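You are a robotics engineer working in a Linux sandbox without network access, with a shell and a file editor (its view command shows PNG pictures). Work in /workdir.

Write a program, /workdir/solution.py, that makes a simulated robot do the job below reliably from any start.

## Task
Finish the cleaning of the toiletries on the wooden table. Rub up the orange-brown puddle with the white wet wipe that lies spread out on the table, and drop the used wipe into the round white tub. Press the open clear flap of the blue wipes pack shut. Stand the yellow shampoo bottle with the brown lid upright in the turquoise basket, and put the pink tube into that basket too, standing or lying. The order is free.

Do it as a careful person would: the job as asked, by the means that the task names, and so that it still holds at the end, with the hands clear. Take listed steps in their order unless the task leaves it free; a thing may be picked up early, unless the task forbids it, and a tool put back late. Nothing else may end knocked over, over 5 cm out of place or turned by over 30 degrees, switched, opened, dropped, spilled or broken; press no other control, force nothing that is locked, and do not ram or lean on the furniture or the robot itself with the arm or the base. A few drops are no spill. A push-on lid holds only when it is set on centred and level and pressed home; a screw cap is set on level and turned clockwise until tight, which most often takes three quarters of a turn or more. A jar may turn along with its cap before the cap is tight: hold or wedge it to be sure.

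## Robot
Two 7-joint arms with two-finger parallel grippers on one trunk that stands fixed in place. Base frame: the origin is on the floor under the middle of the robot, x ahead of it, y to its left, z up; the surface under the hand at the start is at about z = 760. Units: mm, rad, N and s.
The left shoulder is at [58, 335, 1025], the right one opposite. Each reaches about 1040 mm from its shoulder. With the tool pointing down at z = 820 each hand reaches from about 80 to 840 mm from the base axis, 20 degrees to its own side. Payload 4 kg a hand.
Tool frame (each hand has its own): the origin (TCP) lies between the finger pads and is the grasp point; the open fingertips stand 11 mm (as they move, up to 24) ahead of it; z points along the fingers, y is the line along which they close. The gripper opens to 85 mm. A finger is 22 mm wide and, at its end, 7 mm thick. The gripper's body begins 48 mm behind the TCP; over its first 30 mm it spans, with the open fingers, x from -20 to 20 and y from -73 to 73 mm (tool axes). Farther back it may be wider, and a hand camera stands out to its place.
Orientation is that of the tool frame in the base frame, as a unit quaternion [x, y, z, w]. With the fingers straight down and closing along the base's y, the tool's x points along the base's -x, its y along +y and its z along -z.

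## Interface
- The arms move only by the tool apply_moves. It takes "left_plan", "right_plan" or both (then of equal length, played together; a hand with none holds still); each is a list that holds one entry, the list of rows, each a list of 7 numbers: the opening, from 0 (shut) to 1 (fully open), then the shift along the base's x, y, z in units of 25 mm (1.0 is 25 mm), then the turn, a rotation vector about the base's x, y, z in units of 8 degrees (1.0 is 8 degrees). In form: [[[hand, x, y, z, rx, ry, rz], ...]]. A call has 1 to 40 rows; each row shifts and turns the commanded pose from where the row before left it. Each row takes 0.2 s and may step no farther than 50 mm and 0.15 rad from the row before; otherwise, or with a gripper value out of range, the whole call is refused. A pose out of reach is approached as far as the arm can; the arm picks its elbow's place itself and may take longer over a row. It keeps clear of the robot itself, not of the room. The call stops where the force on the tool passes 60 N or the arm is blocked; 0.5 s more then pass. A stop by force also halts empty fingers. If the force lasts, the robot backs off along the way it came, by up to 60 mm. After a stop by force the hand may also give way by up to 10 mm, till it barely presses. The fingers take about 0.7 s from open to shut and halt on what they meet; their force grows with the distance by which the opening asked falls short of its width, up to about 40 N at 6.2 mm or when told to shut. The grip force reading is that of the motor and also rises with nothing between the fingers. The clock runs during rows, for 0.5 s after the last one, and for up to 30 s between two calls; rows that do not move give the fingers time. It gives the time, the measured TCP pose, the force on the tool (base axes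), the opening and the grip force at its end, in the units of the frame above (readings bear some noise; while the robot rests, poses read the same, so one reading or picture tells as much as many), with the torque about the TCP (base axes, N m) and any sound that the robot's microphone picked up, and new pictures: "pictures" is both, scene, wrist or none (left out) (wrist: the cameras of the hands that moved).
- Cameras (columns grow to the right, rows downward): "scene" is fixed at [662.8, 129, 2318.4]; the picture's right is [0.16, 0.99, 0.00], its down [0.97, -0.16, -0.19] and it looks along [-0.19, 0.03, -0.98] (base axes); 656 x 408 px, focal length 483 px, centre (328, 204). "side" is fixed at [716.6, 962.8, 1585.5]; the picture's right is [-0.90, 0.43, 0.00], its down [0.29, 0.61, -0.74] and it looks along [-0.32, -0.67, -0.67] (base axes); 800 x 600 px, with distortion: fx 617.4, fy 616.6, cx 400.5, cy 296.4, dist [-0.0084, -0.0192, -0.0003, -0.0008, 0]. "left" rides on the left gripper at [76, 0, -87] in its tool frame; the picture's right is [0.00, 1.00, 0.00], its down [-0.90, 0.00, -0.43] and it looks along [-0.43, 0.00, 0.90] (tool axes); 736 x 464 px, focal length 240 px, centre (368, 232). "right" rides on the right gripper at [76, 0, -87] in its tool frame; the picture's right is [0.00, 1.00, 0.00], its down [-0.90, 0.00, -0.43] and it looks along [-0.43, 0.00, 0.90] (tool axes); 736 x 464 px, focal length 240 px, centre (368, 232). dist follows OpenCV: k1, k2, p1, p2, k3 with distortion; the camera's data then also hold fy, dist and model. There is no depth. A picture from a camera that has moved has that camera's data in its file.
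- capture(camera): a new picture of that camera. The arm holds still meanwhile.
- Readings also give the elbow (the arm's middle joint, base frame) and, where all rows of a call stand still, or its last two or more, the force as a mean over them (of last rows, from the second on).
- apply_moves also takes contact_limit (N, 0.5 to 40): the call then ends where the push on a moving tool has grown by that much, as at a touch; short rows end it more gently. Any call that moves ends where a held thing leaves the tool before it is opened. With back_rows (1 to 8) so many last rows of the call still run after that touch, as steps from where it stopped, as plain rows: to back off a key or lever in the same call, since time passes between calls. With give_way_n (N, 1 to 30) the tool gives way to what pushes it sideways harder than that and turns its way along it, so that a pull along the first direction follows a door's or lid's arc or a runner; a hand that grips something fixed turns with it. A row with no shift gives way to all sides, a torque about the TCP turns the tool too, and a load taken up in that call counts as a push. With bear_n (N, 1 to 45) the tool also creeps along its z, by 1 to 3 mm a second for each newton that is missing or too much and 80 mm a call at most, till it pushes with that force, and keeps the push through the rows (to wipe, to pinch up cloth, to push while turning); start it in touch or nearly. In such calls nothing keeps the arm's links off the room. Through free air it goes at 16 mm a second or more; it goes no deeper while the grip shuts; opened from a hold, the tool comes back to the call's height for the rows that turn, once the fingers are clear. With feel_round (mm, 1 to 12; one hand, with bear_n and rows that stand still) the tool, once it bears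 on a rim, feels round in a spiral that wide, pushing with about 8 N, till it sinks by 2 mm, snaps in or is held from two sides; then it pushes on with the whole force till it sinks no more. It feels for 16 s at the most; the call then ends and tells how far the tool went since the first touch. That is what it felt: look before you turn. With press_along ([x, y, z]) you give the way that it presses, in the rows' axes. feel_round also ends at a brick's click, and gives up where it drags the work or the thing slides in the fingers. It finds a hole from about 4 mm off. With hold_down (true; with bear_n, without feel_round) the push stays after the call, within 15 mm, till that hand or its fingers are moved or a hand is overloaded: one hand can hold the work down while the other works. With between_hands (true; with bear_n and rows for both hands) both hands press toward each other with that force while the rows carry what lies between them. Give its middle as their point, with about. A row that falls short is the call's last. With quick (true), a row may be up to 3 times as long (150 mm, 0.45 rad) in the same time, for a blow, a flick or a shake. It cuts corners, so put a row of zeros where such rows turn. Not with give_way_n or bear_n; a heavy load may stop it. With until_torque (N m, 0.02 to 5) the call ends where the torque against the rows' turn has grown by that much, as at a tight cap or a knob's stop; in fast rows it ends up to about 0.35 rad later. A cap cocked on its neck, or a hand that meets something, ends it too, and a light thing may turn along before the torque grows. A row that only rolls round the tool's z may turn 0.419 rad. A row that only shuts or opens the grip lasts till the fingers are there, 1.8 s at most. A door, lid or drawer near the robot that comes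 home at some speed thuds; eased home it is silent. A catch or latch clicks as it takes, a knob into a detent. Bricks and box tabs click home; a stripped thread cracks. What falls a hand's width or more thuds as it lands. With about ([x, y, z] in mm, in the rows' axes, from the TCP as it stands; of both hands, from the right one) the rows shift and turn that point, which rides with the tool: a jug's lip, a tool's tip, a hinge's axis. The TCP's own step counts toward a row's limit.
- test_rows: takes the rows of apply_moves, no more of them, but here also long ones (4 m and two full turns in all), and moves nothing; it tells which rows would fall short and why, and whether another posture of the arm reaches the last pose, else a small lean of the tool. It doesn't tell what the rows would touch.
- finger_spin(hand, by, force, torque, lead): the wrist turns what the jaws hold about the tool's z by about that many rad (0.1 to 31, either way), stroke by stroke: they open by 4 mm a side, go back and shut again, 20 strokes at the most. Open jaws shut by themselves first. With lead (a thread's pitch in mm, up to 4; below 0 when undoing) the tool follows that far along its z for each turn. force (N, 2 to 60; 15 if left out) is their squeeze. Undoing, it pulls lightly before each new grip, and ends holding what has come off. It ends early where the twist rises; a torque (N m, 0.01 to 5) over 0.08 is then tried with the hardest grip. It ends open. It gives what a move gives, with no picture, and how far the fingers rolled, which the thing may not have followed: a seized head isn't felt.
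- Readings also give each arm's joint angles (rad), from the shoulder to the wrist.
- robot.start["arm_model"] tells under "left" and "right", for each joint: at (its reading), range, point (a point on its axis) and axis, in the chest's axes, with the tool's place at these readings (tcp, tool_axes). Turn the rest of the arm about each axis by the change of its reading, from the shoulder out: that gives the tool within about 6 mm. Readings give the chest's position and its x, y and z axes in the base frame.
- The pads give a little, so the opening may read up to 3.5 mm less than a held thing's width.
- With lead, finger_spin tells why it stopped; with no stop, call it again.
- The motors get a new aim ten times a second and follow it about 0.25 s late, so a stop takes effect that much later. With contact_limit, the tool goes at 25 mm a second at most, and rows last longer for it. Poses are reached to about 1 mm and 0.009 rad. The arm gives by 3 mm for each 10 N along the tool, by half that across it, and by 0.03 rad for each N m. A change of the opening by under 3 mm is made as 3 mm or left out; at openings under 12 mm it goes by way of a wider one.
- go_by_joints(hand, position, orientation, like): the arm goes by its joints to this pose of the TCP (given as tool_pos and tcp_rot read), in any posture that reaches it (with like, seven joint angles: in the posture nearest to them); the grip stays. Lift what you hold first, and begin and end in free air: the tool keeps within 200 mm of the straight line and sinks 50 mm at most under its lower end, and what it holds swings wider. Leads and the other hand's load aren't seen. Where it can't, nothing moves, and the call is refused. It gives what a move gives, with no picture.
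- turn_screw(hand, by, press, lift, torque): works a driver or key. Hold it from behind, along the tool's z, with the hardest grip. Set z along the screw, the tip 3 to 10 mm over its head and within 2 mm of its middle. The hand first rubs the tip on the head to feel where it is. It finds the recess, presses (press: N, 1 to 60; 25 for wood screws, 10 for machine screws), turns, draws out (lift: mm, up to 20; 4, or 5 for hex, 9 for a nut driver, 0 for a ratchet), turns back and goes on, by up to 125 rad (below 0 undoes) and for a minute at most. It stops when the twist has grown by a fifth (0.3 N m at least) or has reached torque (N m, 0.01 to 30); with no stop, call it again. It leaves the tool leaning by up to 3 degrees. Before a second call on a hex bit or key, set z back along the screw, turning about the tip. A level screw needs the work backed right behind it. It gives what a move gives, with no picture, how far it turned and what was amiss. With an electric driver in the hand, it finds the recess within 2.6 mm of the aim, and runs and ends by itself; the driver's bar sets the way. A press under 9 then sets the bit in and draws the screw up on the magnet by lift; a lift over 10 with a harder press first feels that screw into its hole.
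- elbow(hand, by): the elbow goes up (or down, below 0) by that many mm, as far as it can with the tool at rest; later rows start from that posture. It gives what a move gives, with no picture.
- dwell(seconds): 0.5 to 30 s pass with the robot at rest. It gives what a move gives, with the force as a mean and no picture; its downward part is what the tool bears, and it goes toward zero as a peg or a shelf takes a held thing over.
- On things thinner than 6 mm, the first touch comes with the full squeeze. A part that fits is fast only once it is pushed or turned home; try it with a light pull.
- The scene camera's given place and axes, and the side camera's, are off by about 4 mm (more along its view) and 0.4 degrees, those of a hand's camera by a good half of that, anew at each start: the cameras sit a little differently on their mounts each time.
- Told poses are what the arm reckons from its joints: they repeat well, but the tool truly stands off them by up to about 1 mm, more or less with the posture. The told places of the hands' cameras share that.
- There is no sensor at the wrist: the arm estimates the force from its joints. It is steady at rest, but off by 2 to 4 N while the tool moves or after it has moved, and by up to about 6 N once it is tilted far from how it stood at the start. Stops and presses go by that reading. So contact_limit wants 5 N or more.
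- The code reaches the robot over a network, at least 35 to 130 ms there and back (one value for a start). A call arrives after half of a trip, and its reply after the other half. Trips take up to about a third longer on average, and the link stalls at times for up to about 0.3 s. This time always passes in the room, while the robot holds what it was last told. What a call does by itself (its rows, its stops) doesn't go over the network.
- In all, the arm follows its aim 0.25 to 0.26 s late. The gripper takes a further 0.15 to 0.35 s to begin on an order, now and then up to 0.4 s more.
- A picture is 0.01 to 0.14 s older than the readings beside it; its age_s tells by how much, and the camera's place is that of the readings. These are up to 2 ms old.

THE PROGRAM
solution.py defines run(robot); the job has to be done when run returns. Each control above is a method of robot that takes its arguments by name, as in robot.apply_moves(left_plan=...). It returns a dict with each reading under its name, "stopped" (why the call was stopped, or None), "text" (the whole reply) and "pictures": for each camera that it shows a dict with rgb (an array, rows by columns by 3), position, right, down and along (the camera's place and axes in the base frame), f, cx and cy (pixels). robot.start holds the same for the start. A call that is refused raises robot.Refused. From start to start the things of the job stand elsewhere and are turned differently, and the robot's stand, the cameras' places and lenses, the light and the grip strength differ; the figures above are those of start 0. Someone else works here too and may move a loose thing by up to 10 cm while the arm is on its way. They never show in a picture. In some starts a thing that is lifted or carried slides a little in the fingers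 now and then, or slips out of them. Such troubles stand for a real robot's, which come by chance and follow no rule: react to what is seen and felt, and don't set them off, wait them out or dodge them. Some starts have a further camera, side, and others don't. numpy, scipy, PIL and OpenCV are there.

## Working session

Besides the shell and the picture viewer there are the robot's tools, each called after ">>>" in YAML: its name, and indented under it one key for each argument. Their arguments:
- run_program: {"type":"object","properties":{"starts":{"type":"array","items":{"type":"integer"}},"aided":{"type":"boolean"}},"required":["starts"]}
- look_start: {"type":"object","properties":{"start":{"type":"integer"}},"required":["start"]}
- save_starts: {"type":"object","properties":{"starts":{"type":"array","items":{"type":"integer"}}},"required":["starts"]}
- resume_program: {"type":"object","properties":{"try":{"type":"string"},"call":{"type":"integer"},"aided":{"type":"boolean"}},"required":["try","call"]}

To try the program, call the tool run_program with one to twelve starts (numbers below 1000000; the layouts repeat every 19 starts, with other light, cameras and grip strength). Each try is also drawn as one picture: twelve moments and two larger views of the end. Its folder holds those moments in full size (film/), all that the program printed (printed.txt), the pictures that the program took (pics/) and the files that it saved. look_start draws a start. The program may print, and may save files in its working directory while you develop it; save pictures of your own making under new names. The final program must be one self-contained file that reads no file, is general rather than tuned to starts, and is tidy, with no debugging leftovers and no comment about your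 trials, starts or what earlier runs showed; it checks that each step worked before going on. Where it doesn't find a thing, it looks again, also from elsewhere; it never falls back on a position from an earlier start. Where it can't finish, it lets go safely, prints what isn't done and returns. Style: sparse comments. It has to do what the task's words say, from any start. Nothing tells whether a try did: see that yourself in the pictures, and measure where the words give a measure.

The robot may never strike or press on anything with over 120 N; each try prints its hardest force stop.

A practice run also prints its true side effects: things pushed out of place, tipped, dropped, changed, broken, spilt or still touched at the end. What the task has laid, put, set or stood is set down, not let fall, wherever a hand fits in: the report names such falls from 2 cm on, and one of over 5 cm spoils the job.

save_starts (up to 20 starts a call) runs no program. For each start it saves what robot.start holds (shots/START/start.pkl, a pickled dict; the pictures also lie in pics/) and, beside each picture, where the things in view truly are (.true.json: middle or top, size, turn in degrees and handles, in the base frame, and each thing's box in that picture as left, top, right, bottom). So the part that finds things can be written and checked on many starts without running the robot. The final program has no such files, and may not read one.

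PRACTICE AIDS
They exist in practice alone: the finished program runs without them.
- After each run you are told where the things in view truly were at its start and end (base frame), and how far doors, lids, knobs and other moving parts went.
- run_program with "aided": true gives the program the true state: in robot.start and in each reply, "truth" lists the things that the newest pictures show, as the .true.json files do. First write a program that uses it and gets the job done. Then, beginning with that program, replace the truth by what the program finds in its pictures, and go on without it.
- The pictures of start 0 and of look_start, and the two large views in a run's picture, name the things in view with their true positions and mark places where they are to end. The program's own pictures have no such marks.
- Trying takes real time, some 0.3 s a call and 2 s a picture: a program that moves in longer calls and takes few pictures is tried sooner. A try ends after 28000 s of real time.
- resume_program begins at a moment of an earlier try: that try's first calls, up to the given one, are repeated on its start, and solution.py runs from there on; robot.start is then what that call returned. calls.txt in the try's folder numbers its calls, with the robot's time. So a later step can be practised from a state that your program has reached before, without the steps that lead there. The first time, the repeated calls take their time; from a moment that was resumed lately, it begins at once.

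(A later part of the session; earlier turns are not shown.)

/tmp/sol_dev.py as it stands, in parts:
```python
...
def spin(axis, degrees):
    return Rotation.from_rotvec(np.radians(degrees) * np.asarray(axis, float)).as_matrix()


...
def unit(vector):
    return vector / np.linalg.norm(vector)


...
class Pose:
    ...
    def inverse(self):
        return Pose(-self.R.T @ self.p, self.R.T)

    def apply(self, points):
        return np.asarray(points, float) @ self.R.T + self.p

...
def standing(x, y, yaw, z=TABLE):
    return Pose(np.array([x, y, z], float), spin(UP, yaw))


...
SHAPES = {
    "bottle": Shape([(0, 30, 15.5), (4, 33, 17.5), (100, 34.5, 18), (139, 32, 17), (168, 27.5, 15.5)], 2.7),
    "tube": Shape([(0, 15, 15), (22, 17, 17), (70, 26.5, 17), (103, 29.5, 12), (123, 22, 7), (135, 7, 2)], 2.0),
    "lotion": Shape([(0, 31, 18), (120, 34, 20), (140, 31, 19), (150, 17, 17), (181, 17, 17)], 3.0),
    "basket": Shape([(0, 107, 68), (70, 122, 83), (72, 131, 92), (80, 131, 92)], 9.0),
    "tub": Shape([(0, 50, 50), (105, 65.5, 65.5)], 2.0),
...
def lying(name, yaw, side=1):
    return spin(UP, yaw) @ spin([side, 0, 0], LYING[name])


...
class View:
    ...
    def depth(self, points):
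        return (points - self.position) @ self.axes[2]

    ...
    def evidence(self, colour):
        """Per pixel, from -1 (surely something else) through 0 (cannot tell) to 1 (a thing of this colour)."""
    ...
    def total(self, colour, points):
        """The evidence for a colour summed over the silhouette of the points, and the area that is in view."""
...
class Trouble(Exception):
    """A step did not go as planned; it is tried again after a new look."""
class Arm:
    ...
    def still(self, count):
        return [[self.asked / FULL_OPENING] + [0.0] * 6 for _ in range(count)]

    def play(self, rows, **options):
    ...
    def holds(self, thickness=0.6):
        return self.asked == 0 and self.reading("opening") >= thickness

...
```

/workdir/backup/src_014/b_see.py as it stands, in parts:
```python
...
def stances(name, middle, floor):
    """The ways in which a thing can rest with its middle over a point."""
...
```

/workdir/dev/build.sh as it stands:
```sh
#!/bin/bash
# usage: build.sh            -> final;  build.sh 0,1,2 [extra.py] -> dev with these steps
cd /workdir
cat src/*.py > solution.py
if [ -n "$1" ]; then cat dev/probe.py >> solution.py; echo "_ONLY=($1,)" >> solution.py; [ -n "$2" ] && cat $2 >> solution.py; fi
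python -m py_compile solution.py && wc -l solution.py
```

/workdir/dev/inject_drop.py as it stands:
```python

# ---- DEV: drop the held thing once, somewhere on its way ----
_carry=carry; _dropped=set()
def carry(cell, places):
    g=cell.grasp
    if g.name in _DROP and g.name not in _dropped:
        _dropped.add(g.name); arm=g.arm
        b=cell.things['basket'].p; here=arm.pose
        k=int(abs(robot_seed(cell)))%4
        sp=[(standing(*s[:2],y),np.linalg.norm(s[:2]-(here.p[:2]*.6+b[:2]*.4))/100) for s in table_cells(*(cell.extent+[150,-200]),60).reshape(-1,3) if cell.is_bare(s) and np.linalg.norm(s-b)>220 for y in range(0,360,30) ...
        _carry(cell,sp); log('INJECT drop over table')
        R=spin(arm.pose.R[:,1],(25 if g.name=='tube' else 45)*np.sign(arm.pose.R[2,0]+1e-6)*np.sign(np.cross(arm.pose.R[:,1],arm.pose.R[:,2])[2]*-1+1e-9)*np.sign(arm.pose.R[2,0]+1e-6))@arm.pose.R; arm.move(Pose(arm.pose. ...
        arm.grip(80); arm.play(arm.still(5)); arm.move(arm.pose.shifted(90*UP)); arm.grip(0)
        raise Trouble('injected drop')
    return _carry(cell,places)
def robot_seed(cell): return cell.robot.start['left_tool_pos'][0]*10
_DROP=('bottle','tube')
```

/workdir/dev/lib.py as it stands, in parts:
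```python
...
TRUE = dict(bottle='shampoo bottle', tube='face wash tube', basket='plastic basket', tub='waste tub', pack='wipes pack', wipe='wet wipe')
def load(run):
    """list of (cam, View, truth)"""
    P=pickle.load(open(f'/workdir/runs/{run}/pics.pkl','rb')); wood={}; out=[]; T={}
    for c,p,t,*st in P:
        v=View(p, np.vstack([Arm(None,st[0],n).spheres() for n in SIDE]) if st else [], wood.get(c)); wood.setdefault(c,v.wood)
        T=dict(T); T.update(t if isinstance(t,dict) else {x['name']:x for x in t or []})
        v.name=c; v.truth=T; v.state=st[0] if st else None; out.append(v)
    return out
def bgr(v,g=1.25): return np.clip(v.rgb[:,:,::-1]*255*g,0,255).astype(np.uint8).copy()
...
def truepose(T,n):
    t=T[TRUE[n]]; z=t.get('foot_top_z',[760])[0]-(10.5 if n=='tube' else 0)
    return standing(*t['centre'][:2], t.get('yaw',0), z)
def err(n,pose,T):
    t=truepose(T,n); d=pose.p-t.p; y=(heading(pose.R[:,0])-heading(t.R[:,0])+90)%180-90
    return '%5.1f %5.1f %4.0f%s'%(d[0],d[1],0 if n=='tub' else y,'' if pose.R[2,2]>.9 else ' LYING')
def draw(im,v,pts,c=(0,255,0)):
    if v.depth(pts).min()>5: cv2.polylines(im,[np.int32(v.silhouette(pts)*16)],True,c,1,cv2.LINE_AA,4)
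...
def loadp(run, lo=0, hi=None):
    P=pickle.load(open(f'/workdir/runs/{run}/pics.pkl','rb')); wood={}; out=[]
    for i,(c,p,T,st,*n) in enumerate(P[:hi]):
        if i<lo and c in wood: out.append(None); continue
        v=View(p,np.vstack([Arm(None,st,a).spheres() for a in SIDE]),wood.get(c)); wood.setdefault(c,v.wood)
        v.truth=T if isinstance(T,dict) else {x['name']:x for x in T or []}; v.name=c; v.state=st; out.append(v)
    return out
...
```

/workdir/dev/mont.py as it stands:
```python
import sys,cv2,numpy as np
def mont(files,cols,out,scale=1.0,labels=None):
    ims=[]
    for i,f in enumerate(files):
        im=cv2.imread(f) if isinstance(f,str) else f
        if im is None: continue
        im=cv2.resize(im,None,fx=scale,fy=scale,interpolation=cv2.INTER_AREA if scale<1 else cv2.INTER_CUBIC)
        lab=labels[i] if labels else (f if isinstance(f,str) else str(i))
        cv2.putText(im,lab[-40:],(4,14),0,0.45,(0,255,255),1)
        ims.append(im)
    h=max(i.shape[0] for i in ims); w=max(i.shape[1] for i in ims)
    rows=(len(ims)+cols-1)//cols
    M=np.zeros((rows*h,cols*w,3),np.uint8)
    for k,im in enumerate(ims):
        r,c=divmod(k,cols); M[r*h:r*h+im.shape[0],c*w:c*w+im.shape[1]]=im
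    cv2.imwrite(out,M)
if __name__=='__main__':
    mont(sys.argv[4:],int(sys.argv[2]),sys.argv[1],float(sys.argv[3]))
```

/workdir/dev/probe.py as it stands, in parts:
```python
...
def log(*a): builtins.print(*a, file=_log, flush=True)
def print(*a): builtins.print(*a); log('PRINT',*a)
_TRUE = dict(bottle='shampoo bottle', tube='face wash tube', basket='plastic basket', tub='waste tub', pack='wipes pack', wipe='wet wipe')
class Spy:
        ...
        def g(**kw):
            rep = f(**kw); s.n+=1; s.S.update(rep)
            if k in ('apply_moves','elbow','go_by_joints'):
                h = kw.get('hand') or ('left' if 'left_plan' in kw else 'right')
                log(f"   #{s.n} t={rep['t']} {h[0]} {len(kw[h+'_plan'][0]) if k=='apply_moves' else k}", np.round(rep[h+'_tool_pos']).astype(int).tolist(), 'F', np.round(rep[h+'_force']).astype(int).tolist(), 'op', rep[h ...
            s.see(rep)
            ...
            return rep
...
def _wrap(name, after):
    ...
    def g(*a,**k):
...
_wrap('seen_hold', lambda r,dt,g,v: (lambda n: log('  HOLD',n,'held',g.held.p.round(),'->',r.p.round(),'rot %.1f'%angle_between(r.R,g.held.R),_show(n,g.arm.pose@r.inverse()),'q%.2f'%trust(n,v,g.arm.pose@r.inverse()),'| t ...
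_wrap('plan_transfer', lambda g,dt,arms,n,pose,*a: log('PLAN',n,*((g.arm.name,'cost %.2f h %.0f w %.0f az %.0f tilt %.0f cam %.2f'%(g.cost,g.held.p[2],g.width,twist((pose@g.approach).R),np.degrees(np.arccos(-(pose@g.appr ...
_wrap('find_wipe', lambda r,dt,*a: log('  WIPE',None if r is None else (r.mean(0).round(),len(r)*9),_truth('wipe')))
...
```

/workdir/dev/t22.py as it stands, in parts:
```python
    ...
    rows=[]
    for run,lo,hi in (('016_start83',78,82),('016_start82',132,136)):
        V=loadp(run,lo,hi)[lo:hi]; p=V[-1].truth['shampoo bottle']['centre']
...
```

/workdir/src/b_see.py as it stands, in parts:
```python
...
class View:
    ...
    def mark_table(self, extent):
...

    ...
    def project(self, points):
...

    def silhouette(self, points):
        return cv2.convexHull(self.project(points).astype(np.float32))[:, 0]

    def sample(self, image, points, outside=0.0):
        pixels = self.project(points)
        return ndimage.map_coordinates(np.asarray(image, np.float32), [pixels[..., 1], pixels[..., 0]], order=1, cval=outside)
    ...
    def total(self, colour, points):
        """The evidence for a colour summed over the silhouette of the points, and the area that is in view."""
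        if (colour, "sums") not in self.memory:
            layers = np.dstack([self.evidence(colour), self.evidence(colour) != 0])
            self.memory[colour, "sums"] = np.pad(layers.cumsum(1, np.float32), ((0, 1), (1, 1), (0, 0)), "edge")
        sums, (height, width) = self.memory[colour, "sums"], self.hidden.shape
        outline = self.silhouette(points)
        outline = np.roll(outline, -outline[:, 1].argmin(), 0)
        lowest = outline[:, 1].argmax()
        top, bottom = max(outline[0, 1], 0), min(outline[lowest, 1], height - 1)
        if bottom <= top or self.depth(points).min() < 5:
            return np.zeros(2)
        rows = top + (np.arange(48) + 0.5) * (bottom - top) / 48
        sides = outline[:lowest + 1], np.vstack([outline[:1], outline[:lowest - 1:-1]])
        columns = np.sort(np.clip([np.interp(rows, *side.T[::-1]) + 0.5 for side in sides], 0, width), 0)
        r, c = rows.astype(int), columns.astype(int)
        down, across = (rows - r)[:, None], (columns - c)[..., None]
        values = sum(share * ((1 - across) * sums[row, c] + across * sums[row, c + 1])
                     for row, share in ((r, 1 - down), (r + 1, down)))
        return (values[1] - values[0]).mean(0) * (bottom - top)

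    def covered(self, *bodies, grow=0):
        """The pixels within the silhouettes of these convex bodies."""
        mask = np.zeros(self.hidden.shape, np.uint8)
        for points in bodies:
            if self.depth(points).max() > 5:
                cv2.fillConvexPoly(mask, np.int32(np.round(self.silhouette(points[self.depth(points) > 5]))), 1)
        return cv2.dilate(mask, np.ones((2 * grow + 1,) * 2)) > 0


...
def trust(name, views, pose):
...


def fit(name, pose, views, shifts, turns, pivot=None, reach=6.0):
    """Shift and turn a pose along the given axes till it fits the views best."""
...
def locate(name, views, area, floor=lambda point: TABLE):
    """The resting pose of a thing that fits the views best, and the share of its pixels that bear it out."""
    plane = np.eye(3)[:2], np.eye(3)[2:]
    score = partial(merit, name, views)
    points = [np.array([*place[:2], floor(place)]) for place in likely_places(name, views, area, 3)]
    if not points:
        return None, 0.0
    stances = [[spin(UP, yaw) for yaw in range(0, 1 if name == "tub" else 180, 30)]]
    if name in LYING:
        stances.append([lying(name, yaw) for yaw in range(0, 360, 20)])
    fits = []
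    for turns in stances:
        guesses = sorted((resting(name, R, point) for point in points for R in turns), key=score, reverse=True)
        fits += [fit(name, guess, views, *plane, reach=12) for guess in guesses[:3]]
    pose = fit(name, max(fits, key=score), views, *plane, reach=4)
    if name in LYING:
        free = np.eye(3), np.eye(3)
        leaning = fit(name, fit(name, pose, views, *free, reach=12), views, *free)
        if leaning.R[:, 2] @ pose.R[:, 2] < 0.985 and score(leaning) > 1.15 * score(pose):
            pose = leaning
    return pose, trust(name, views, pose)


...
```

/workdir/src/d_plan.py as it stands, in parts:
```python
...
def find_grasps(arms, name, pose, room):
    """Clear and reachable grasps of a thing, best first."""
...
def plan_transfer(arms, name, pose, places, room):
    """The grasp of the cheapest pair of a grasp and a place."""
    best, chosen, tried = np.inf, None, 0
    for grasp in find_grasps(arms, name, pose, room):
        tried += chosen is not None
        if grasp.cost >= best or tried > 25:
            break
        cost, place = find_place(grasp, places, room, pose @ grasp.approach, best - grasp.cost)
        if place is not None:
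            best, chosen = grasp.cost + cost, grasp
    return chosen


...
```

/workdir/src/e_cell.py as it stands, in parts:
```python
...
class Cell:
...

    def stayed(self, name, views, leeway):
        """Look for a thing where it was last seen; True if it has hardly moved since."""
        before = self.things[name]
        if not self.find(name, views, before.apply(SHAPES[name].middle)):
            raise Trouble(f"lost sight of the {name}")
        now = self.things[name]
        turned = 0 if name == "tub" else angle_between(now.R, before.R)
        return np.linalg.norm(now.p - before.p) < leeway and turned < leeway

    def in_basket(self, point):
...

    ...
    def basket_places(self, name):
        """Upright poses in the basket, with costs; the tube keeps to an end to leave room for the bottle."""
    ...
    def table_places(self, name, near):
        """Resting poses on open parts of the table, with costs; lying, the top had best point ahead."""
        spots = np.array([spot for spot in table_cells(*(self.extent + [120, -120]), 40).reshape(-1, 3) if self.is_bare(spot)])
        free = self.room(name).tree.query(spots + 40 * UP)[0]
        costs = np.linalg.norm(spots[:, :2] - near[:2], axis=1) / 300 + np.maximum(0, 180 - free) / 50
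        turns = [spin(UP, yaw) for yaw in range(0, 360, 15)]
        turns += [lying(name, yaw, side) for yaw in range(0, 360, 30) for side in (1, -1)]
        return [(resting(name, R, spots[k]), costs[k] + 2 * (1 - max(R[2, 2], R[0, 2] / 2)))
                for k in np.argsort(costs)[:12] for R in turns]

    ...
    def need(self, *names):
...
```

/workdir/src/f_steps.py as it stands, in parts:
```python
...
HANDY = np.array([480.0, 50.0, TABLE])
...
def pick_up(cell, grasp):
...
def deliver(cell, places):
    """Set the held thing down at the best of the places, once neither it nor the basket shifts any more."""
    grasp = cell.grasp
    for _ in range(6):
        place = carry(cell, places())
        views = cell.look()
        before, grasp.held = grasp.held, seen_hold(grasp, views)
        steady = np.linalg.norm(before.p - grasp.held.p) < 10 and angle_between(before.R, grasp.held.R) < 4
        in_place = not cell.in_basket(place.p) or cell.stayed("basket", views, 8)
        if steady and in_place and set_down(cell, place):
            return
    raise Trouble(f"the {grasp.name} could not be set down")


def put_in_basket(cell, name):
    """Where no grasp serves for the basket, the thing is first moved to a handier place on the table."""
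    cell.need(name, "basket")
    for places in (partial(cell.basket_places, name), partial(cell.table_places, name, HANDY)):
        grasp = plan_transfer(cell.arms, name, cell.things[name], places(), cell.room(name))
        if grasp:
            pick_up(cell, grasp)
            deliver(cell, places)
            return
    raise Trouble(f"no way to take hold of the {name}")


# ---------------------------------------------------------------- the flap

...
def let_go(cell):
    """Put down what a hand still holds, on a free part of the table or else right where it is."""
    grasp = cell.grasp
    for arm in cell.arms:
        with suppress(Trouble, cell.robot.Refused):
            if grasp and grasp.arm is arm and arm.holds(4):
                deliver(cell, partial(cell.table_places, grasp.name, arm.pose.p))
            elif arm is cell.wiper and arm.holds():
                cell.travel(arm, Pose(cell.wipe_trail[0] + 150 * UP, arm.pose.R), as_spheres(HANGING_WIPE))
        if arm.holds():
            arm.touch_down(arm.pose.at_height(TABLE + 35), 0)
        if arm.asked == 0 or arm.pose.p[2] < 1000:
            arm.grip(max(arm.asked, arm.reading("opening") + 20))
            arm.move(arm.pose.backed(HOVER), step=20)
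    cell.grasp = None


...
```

```bash
cd /workdir && cat > dev/ed.py <<'E'
def sub(path, old, new):
    path='/workdir/'+path; s=open(path).read(); assert s.count(old)==1, (path, old, s.count(old))
    open(path,'w').write(s.replace(old,new))
E
cd dev && python - <<'E'
from ed import sub
sub('src/b_see.py','''        stances.append([lying(name, yaw) for yaw in range(0, 360, 20)])
''','''        stances += [[lying(name, yaw + half_turn) for yaw in range(0, 180, 20)] for half_turn in (0, 180)]
''')
sub('src/e_cell.py','''    def stayed(self, name, views, leeway):
        """Look for a thing where it was last seen; True if it has hardly moved since."""
        before = self.things[name]
''','''    def stayed(self, name, views, leeway, *in_front):
        """Look for a thing where it was last seen; True if it has hardly moved since."""
        before = self.things[name]
        for view in views:
            view.hidden |= view.covered(*in_front, grow=3)
''')
sub('src/e_cell.py','''"""Resting poses on open parts of the table, with costs; lying, the top had best point ahead."""''','''"""Resting poses on open parts of the table, with costs; best upright, else lying crosswise."""''')
sub('src/e_cell.py','''costs[k] + 2 * (1 - max(R[2, 2], R[0, 2] / 2)))''','''costs[k] + 1 - R[2, 2] + abs(R[0, 2]) / 2)''')
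sub('src/d_plan.py','''    """The grasp of the cheapest pair of a grasp and a place."""
    best, chosen, tried = np.inf, None, 0
    for grasp in find_grasps(arms, name, pose, room):
        tried += chosen is not None
''','''    """The cheapest pair of a grasp and a place, if there is any."""
    best, chosen, tried = np.inf, None, 0
    for grasp in find_grasps(arms, name, pose, room):
        tried += chosen is not None
''')
sub('src/d_plan.py','best, chosen = grasp.cost + cost, grasp\n','best, chosen = grasp.cost + cost, (grasp, place)\n')
sub('src/f_steps.py','''        in_place = not cell.in_basket(place.p) or cell.stayed("basket", views, 8)
''','''        body = (grasp.arm.pose @ grasp.held.inverse()).apply(SHAPES[grasp.name].hull)
        in_place = not cell.in_basket(place.p) or cell.stayed("basket", views, 8, body)
''')
s=open('/workdir/src/f_steps.py').read()
a=s.index('def put_in_basket'); b=s.index('# ---------------------------------------------------------------- the flap')
s=s[:a]+'''def make_handy(cell, name):
    """Move a thing that lies awkwardly to a place on the table from which it can be taken to the basket."""
    room, places = cell.room(name), cell.table_places(name, HANDY)
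    while plan := plan_transfer(cell.arms, name, cell.things[name], places, room):
        grasp, place = plan
        alike = [pose.R[:, 2] @ place.R[:, 2] > 0.95 and np.linalg.norm(pose.p - place.p) < 90 for pose, _ in places]
        if plan_transfer(cell.arms, name, place, cell.basket_places(name), room):
            pick_up(cell, grasp)
            return deliver(cell, lambda: [(pose, 5.0 * (pose is not place)) for pose, _ in places])
        places = [entry for entry, drop in zip(places, alike) if not drop]
    raise Trouble(f"no way to take hold of the {name}")


def put_in_basket(cell, name):
    cell.need(name, "basket")
    plan = plan_transfer(cell.arms, name, cell.things[name], cell.basket_places(name), cell.room(name))
    if plan:
        pick_up(cell, plan[0])
        deliver(cell, partial(cell.basket_places, name))
    else:
        make_handy(cell, name)


'''+s[b:]
open('/workdir/src/f_steps.py','w').write(s)
sub('src/f_steps.py','''        alike = [pose.R[:, 2] @ place.R[:, 2] > 0.95 and np.linalg.norm(pose.p - place.p) < 90 for pose, _ in places]
''','')
sub('src/f_steps.py','''            return deliver(cell, lambda: [(pose, 5.0 * (pose is not place)) for pose, _ in places])
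        places = [entry for entry, drop in zip(places, alike) if not drop]
''','''            deliver(cell, lambda: [(pose, 0 if pose is place else 5 + cost) for pose, cost in places])
            return
        places = [(pose, cost) for pose, cost in places
                  if pose.R[:, 2] @ place.R[:, 2] < 0.95 or np.linalg.norm(pose.p - place.p) > 90]
''')
sub('src/f_steps.py','''    for arm in cell.arms:
        with suppress''','''    for arm in cell.arms:
        if arm.holds():
            arm.play(arm.still(3))
        with suppress''')
sub('dev/probe.py',"_wrap('plan_transfer', lambda g,dt,arms,n,pose,*a: log(","_wrap('plan_transfer', lambda g,dt,arms,n,pose,*a: (g:=g and g[0],) and log(")
E
cat > t23.py <<'E'
from lib import *
import re
for run in ('016_start78','016_start79','016_start80','016_start82','016_start83','016_start77'):
    L=open(f'/workdir/runs/{run}/log.txt').read().splitlines(); seen=0; prev=None
    side=sum(1 for p in pickle.load(open(f'/workdir/runs/{run}/pics.pkl','rb'))[:4] if p[0]=='side'); n=3+side
    for i,l in enumerate(L):
        m=re.match(r'  SEE bottle .* tilt 90 .*pic (\d+)',l)
        if m and seen<4:
            hi=int(m.group(1)); survey=L[i-1].startswith('  SEE'); lo=hi-(n+6 if survey and prev!='x' else n); seen+=1
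            V=loadp(run,lo,hi)[lo:hi]
            if survey and V[0].name!='scene': V=V[[v.name for v in V].index('scene'):] if 'scene' in [v.name for v in V] else V
            T=V[-1].truth; ext=np.array([[200,900],[-600,700.]])
            for v in V: v.mark_table(ext)
            c=np.array(T['shampoo bottle']['centre']); lid=np.array(T['shampoo bottle lid']['centre'])
            pose,q=locate('bottle',V,np.column_stack([c[:2]-170,c[:2]+170]))
            fl=fit('bottle',pose@Pose(np.array([0,0,139.]),spin([0,1,0],180)),V,np.eye(3)[:2],np.eye(3)[2:])
            print(run,hi,len(V),'dir %.2f'%(pose.R[:,2]@unit(lid-c)),'err',(pose.apply([0,0,73])-c).round(),'q %.2f flipped %.2f'%(q,trust('bottle',V,fl)),flush=True)
E
python t23.py
cat > t24.py <<'E'
from lib import *
for run,his in (('016_start78',(36,40,44,48,52,56,82,150)),('016_start80',(54,58,62,66,152))):
    for hi in his:
        V=loadp(run,hi-4,hi)[hi-4:hi]; T=V[-1].truth; b=truepose(T,'basket')
        n='tube' if hi<100 else 'bottle'; t=T[TRUE[n]]; body=standing(*t['centre'][:2],t['yaw'],t['centre'][2]-73).apply(SHAPES[n].hull)
        out=[]
        for hide in (0,1):
            for v in V:
                v.memory.clear()
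                if hide: v.hidden|=v.covered(body,grow=3)
            pose,q=locate('basket',V,np.column_stack([b.p[:2]-160,b.p[:2]+160])); out.append(err('basket',pose,T)+' q%.2f'%q)
        print(run,hi,out)
E
python t24.py
```

```text
016_start78 110 10 dir 1.00 err [-1.  3.  0.] q 0.89 flipped 0.73
016_start78 114 4 dir 1.00 err [-1.  1.  0.] q 0.87 flipped 0.71
016_start78 124 10 dir 1.00 err [-1.  3.  0.] q 0.88 flipped 0.73
016_start78 128 4 dir 1.00 err [-0.  0.  0.] q 0.72 flipped 0.55
016_start79 60 10 dir 1.00 err [ 2. -2.  0.] q 0.67 flipped 0.58
016_start79 70 10 dir 1.00 err [ 2. -2.  0.] q 0.67 flipped 0.58
016_start79 74 4 dir 1.00 err [ 2. -2.  0.] q 0.82 flipped 0.69
016_start79 84 10 dir 1.00 err [ 2. -2.  0.] q 0.67 flipped 0.58
016_start80 90 10 dir 1.00 err [0. 0. 0.] q 0.89 flipped 0.82
016_start80 94 4 dir 1.00 err [-2.  2.  0.] q 0.96 flipped 0.87
016_start80 108 10 dir 1.00 err [-3. -1.  0.] q 0.50 flipped 0.43
016_start80 112 4 dir 1.00 err [-2.  2.  0.] q 0.91 flipped 0.86
016_start82 132 10 dir 1.00 err [ 0. -1.  0.] q 0.87 flipped 0.72
016_start82 136 4 dir 1.00 err [-1. -1.  0.] q 0.87 flipped 0.78
016_start83 78 10 dir 1.00 err [ 2. -1.  0.] q 0.89 flipped 0.80
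016_start83 82 4 dir 1.00 err [ 4. -1.  0.] q 0.88 flipped 0.80
016_start77 132 10 dir 1.00 err [-3.  1.  0.] q 0.78 flipped 0.72
016_start77 142 10 dir 1.00 err [-3.  1.  0.] q 0.78 flipped 0.72
016_start77 152 10 dir 1.00 err [-3.  1.  0.] q 0.77 flipped 0.71
016_start77 162 10 dir 1.00 err [-3.  1.  0.] q 0.77 flipped 0.70
016_start78 36 [' -3.5 -22.3    4 q0.68', ' -3.5 -22.8    4 q0.74']
016_start78 40 [' -8.4 -47.4    6 q0.63', ' -8.5 -47.3    6 q0.69']
016_start78 44 ['-12.2 -66.7   10 q0.49', '-13.5 -32.3  -82 q0.36']
016_start78 48 ['  1.4  -2.1    1 q0.78', '  1.5  -2.1    1 q0.84']
016_start78 52 [' -4.6 -27.1    4 q0.67', ' -4.4 -27.2    4 q0.73']
016_start78 56 [' -9.2 -51.1    5 q0.61', ' -9.3 -50.7    5 q0.67']
016_start78 82 [' -1.9  -3.2    0 q0.69', ' -2.1  -3.1   -0 q0.81']
016_start78 150 ['  0.3  -2.0    0 q0.35', '  1.7  -1.9    1 q0.72']
016_start80 54 [' 22.0  18.1    2 q0.75', ' 22.0  18.1    2 q0.81']
016_start80 58 ['  3.2  17.6  -67 q0.45', ' 41.6  37.7    7 q0.64']
016_start80 62 ['  1.6  -1.6    0 q0.85', '  1.7  -1.5    0 q0.93']
016_start80 66 ['  0.8  -2.2   -0 q0.84', '  0.8  -2.0   -0 q0.93']
016_start80 152 ['  0.7   0.4    0 q0.34', '  1.4  -0.1    1 q0.69']
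```

```bash
cd /workdir/dev && cat > t25.py <<'E'
from lib import *
rows=[]
for run,hi in (('016_start78',40),('016_start80',54)):
    V=loadp(run,hi-4,hi)[hi-4:hi]; T=V[-1].truth; b=truepose(T,'basket')
    pose,q=locate('basket',V,np.column_stack([b.p[:2]-160,b.p[:2]+160]))
    for mode in (0,1):
        ims=[]
        for v in V:
            im=bgr(v) if mode==0 else cv2.cvtColor(np.uint8(128+127*v.evidence('turquoise')),cv2.COLOR_GRAY2BGR)
            draw(im,v,b.apply(SHAPES['basket'].hull)); draw(im,v,pose.apply(SHAPES['basket'].hull),(0,0,255))
            if mode==0: print(v.name, v.total('turquoise',b.apply(SHAPES['basket'].hull)).round(), v.total('turquoise',pose.apply(SHAPES['basket'].hull)).round(), v.depth(b.apply(SHAPES['basket'].hull)).min().round())
            ims.append(cv2.resize(im,(450,290)))
        rows.append(np.hstack(ims))
cv2.imwrite('/tmp/m.png',np.vstack(rows))
E
python t25.py
```

```text
scene [1921. 4937.] [ 355. 5378.] 991.0
right [4791. 7477.] [3440. 7750.] 507.0
left [0. 0.] [39000. 51332.] -44.0
side [5905. 8724.] [4017. 9466.] 1078.0
scene [1132. 1855.] [ 801. 2136.] 1073.0
right [7689. 9362.] [6558. 8810.] 471.0
left [0. 0.] [41025. 49730.] -21.0
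side [14450. 17630.] [11466. 19073.] 838.0
```

View /tmp/m.png

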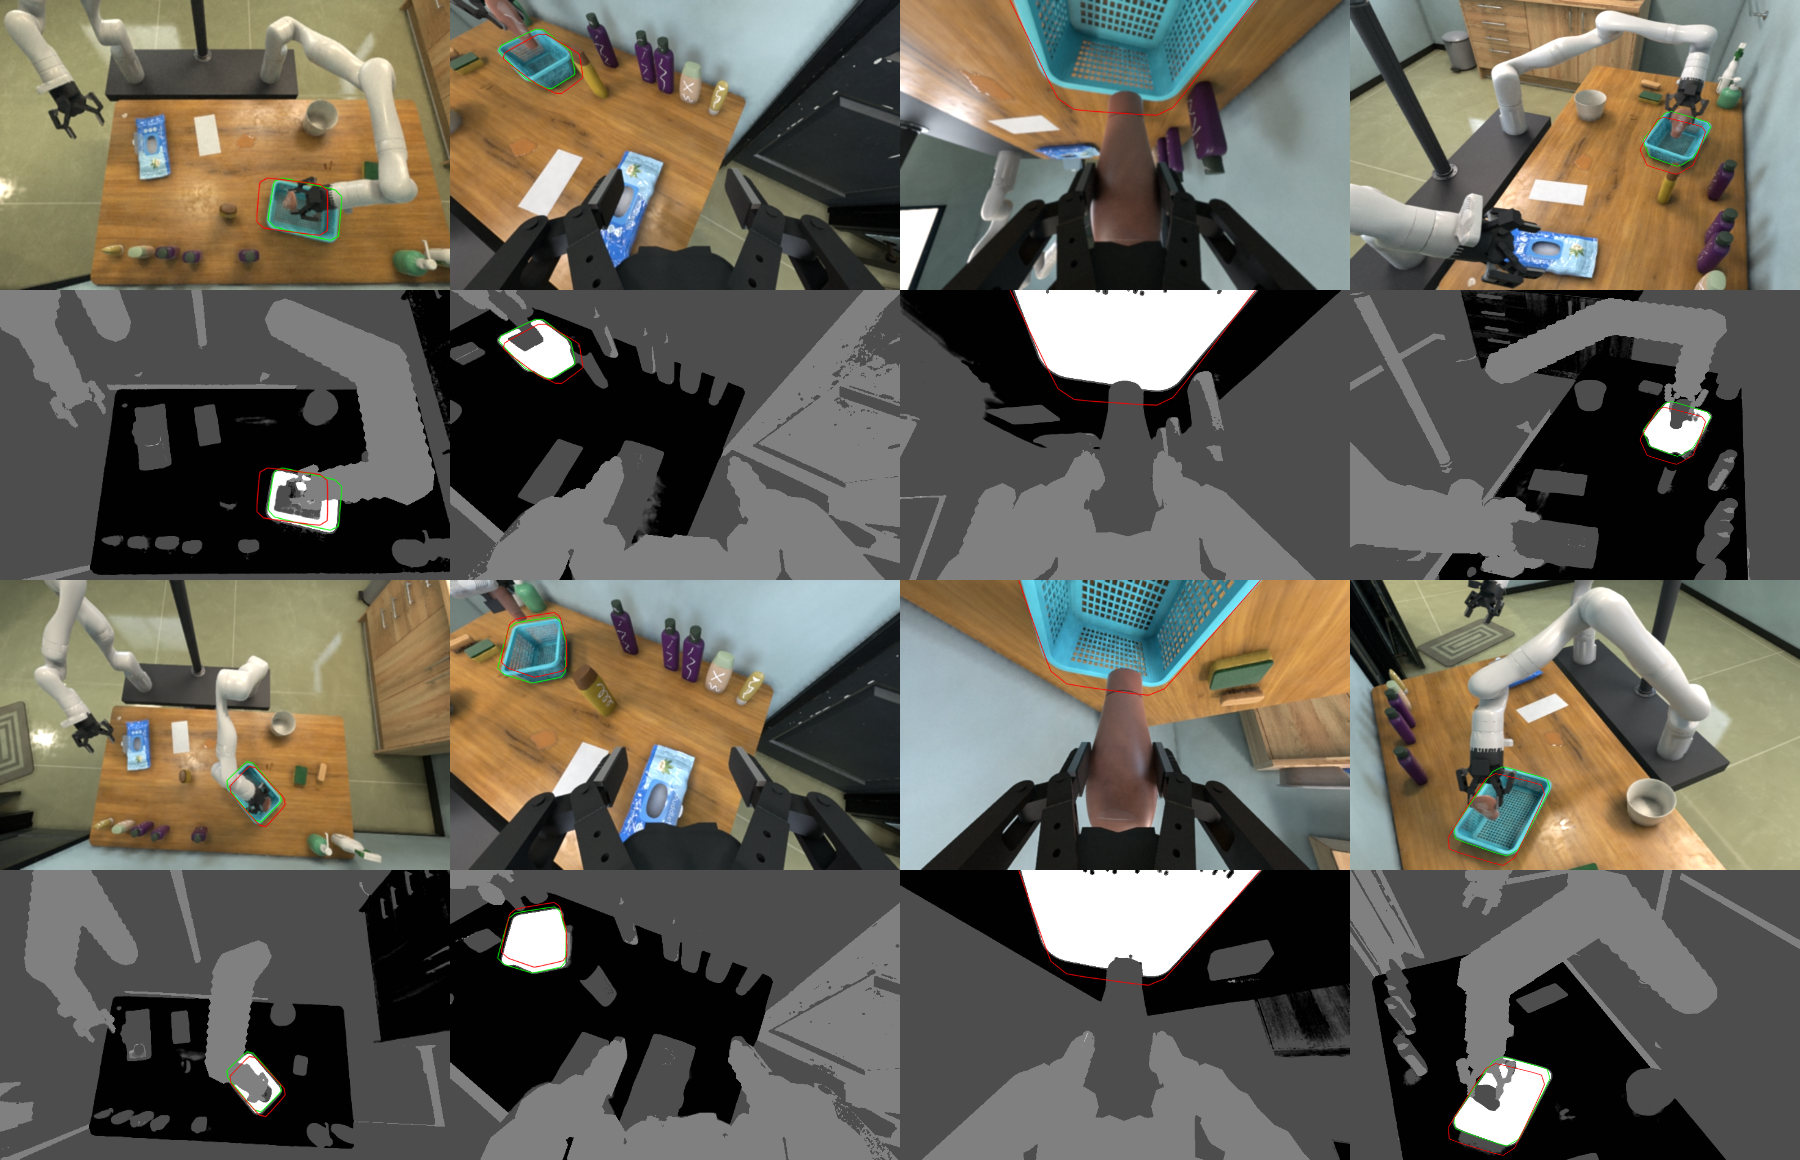

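```bash
cd /workdir/dev && python - <<'E'
from ed import sub
sub('src/b_see.py','''    def silhouette(self, points):
        return cv2.convexHull(self.project(points).astype(np.float32))[:, 0]
''','''    def silhouette(self, points):
        """The convex outline of the points that are in front of the camera."""
        pixels = self.project(points[self.depth(points) > 5]).astype(np.float32)
        return cv2.convexHull(pixels)[:, 0] if len(pixels) else np.float32([[-9, -9]])
''')
sub('src/b_see.py','if bottom <= top or self.depth(points).min() < 5:','if bottom <= top:')
sub('src/b_see.py','''            if self.depth(points).max() > 5:
                cv2.fillConvexPoly(mask, np.int32(np.round(self.silhouette(points[self.depth(points) > 5]))), 1)
''','''            cv2.fillConvexPoly(mask, np.int32(np.round(self.silhouette(points))), 1)
''')
E
python t24.py
```

```text
016_start78 36 ['  0.6  -1.7    1 q0.76', '  0.6  -1.7    1 q0.82']
016_start78 40 ['  0.4  -1.8    1 q0.83', '  0.3  -1.9    1 q0.89']
016_start78 44 ['  0.4  -1.3    1 q0.83', '  0.4  -0.9    1 q0.89']
016_start78 48 ['  1.4  -2.1    1 q0.78', '  1.4  -2.1    1 q0.84']
016_start78 52 ['  0.7  -1.8    1 q0.76', '  0.5  -1.9    1 q0.82']
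016_start78 56 ['  0.3  -1.9    1 q0.83', '  0.2  -1.9    1 q0.88']
016_start78 82 [' -1.9  -3.2    0 q0.69', ' -2.1  -3.1   -0 q0.81']
016_start78 150 ['  0.3  -2.0    0 q0.35', '  1.7  -1.9    1 q0.72']
016_start80 54 ['  1.2  -2.8    0 q0.88', '  1.2  -2.7    0 q0.94']
016_start80 58 ['  1.4  -3.1    0 q0.90', '  1.6  -2.8    0 q0.94']
016_start80 62 ['  1.6  -1.6    0 q0.85', '  1.7  -1.5    0 q0.93']
016_start80 66 ['  0.8  -2.2   -0 q0.84', '  0.8  -2.0   -0 q0.93']
016_start80 152 ['  0.7   0.4    0 q0.34', '  1.4  -0.1    1 q0.69']
```

```bash
cd /workdir && for f in runs/014_start*/log.txt; do awk '/STAIN/{f=1} f&&/SEE tub /{print; exit}' $f | cut -c1-120; done; dev/build.sh 0,1 dev/inject_drop.py
```

```text
  SEE tub [395.0, 631.0, 760.0] yaw 9 tilt 0 q0.78 | true ([393.0, 632.0, 813.0], -154.0, 0) pic 68
  SEE tub [438.0, 485.0, 760.0] yaw 4 tilt 0 q0.89 | true ([440.0, 490.0, 813.0], -106.0, 0) pic 64
  SEE tub [343.0, 375.0, 760.0] yaw 6 tilt 0 q0.88 | true ([342.0, 377.0, 813.0], -72.0, 0) pic 68
  SEE tub [355.0, 297.0, 760.0] yaw 7 tilt 0 q0.96 | true ([355.0, 297.0, 813.0], -7.0, 0) pic 64
  SEE tub [464.0, 356.0, 760.0] yaw 4 tilt 0 q0.90 | true ([465.0, 361.0, 813.0], -33.0, 0) pic 64
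  SEE tub [394.0, 420.0, 760.0] yaw 10 tilt 0 q0.86 | true ([393.0, 419.0, 813.0], 73.0, 0) pic 64
  SEE tub [404.0, 393.0, 760.0] yaw 2 tilt 0 q0.93 | true ([403.0, 392.0, 813.0], 160.0, 0) pic 64
  SEE tub [260.0, 443.0, 760.0] yaw 6 tilt 0 q0.85 | true ([260.0, 443.0, 813.0], 90.0, 0) pic 64
  SEE tub [317.0, 282.0, 760.0] yaw 4 tilt 0 q0.90 | true ([322.0, 283.0, 813.0], 89.0, 0) pic 64
  SEE tub [345.0, 558.0, 760.0] yaw 11 tilt 0 q0.84 | true ([343.0, 559.0, 813.0], -14.0, 0) pic 64
1366 solution.py
```

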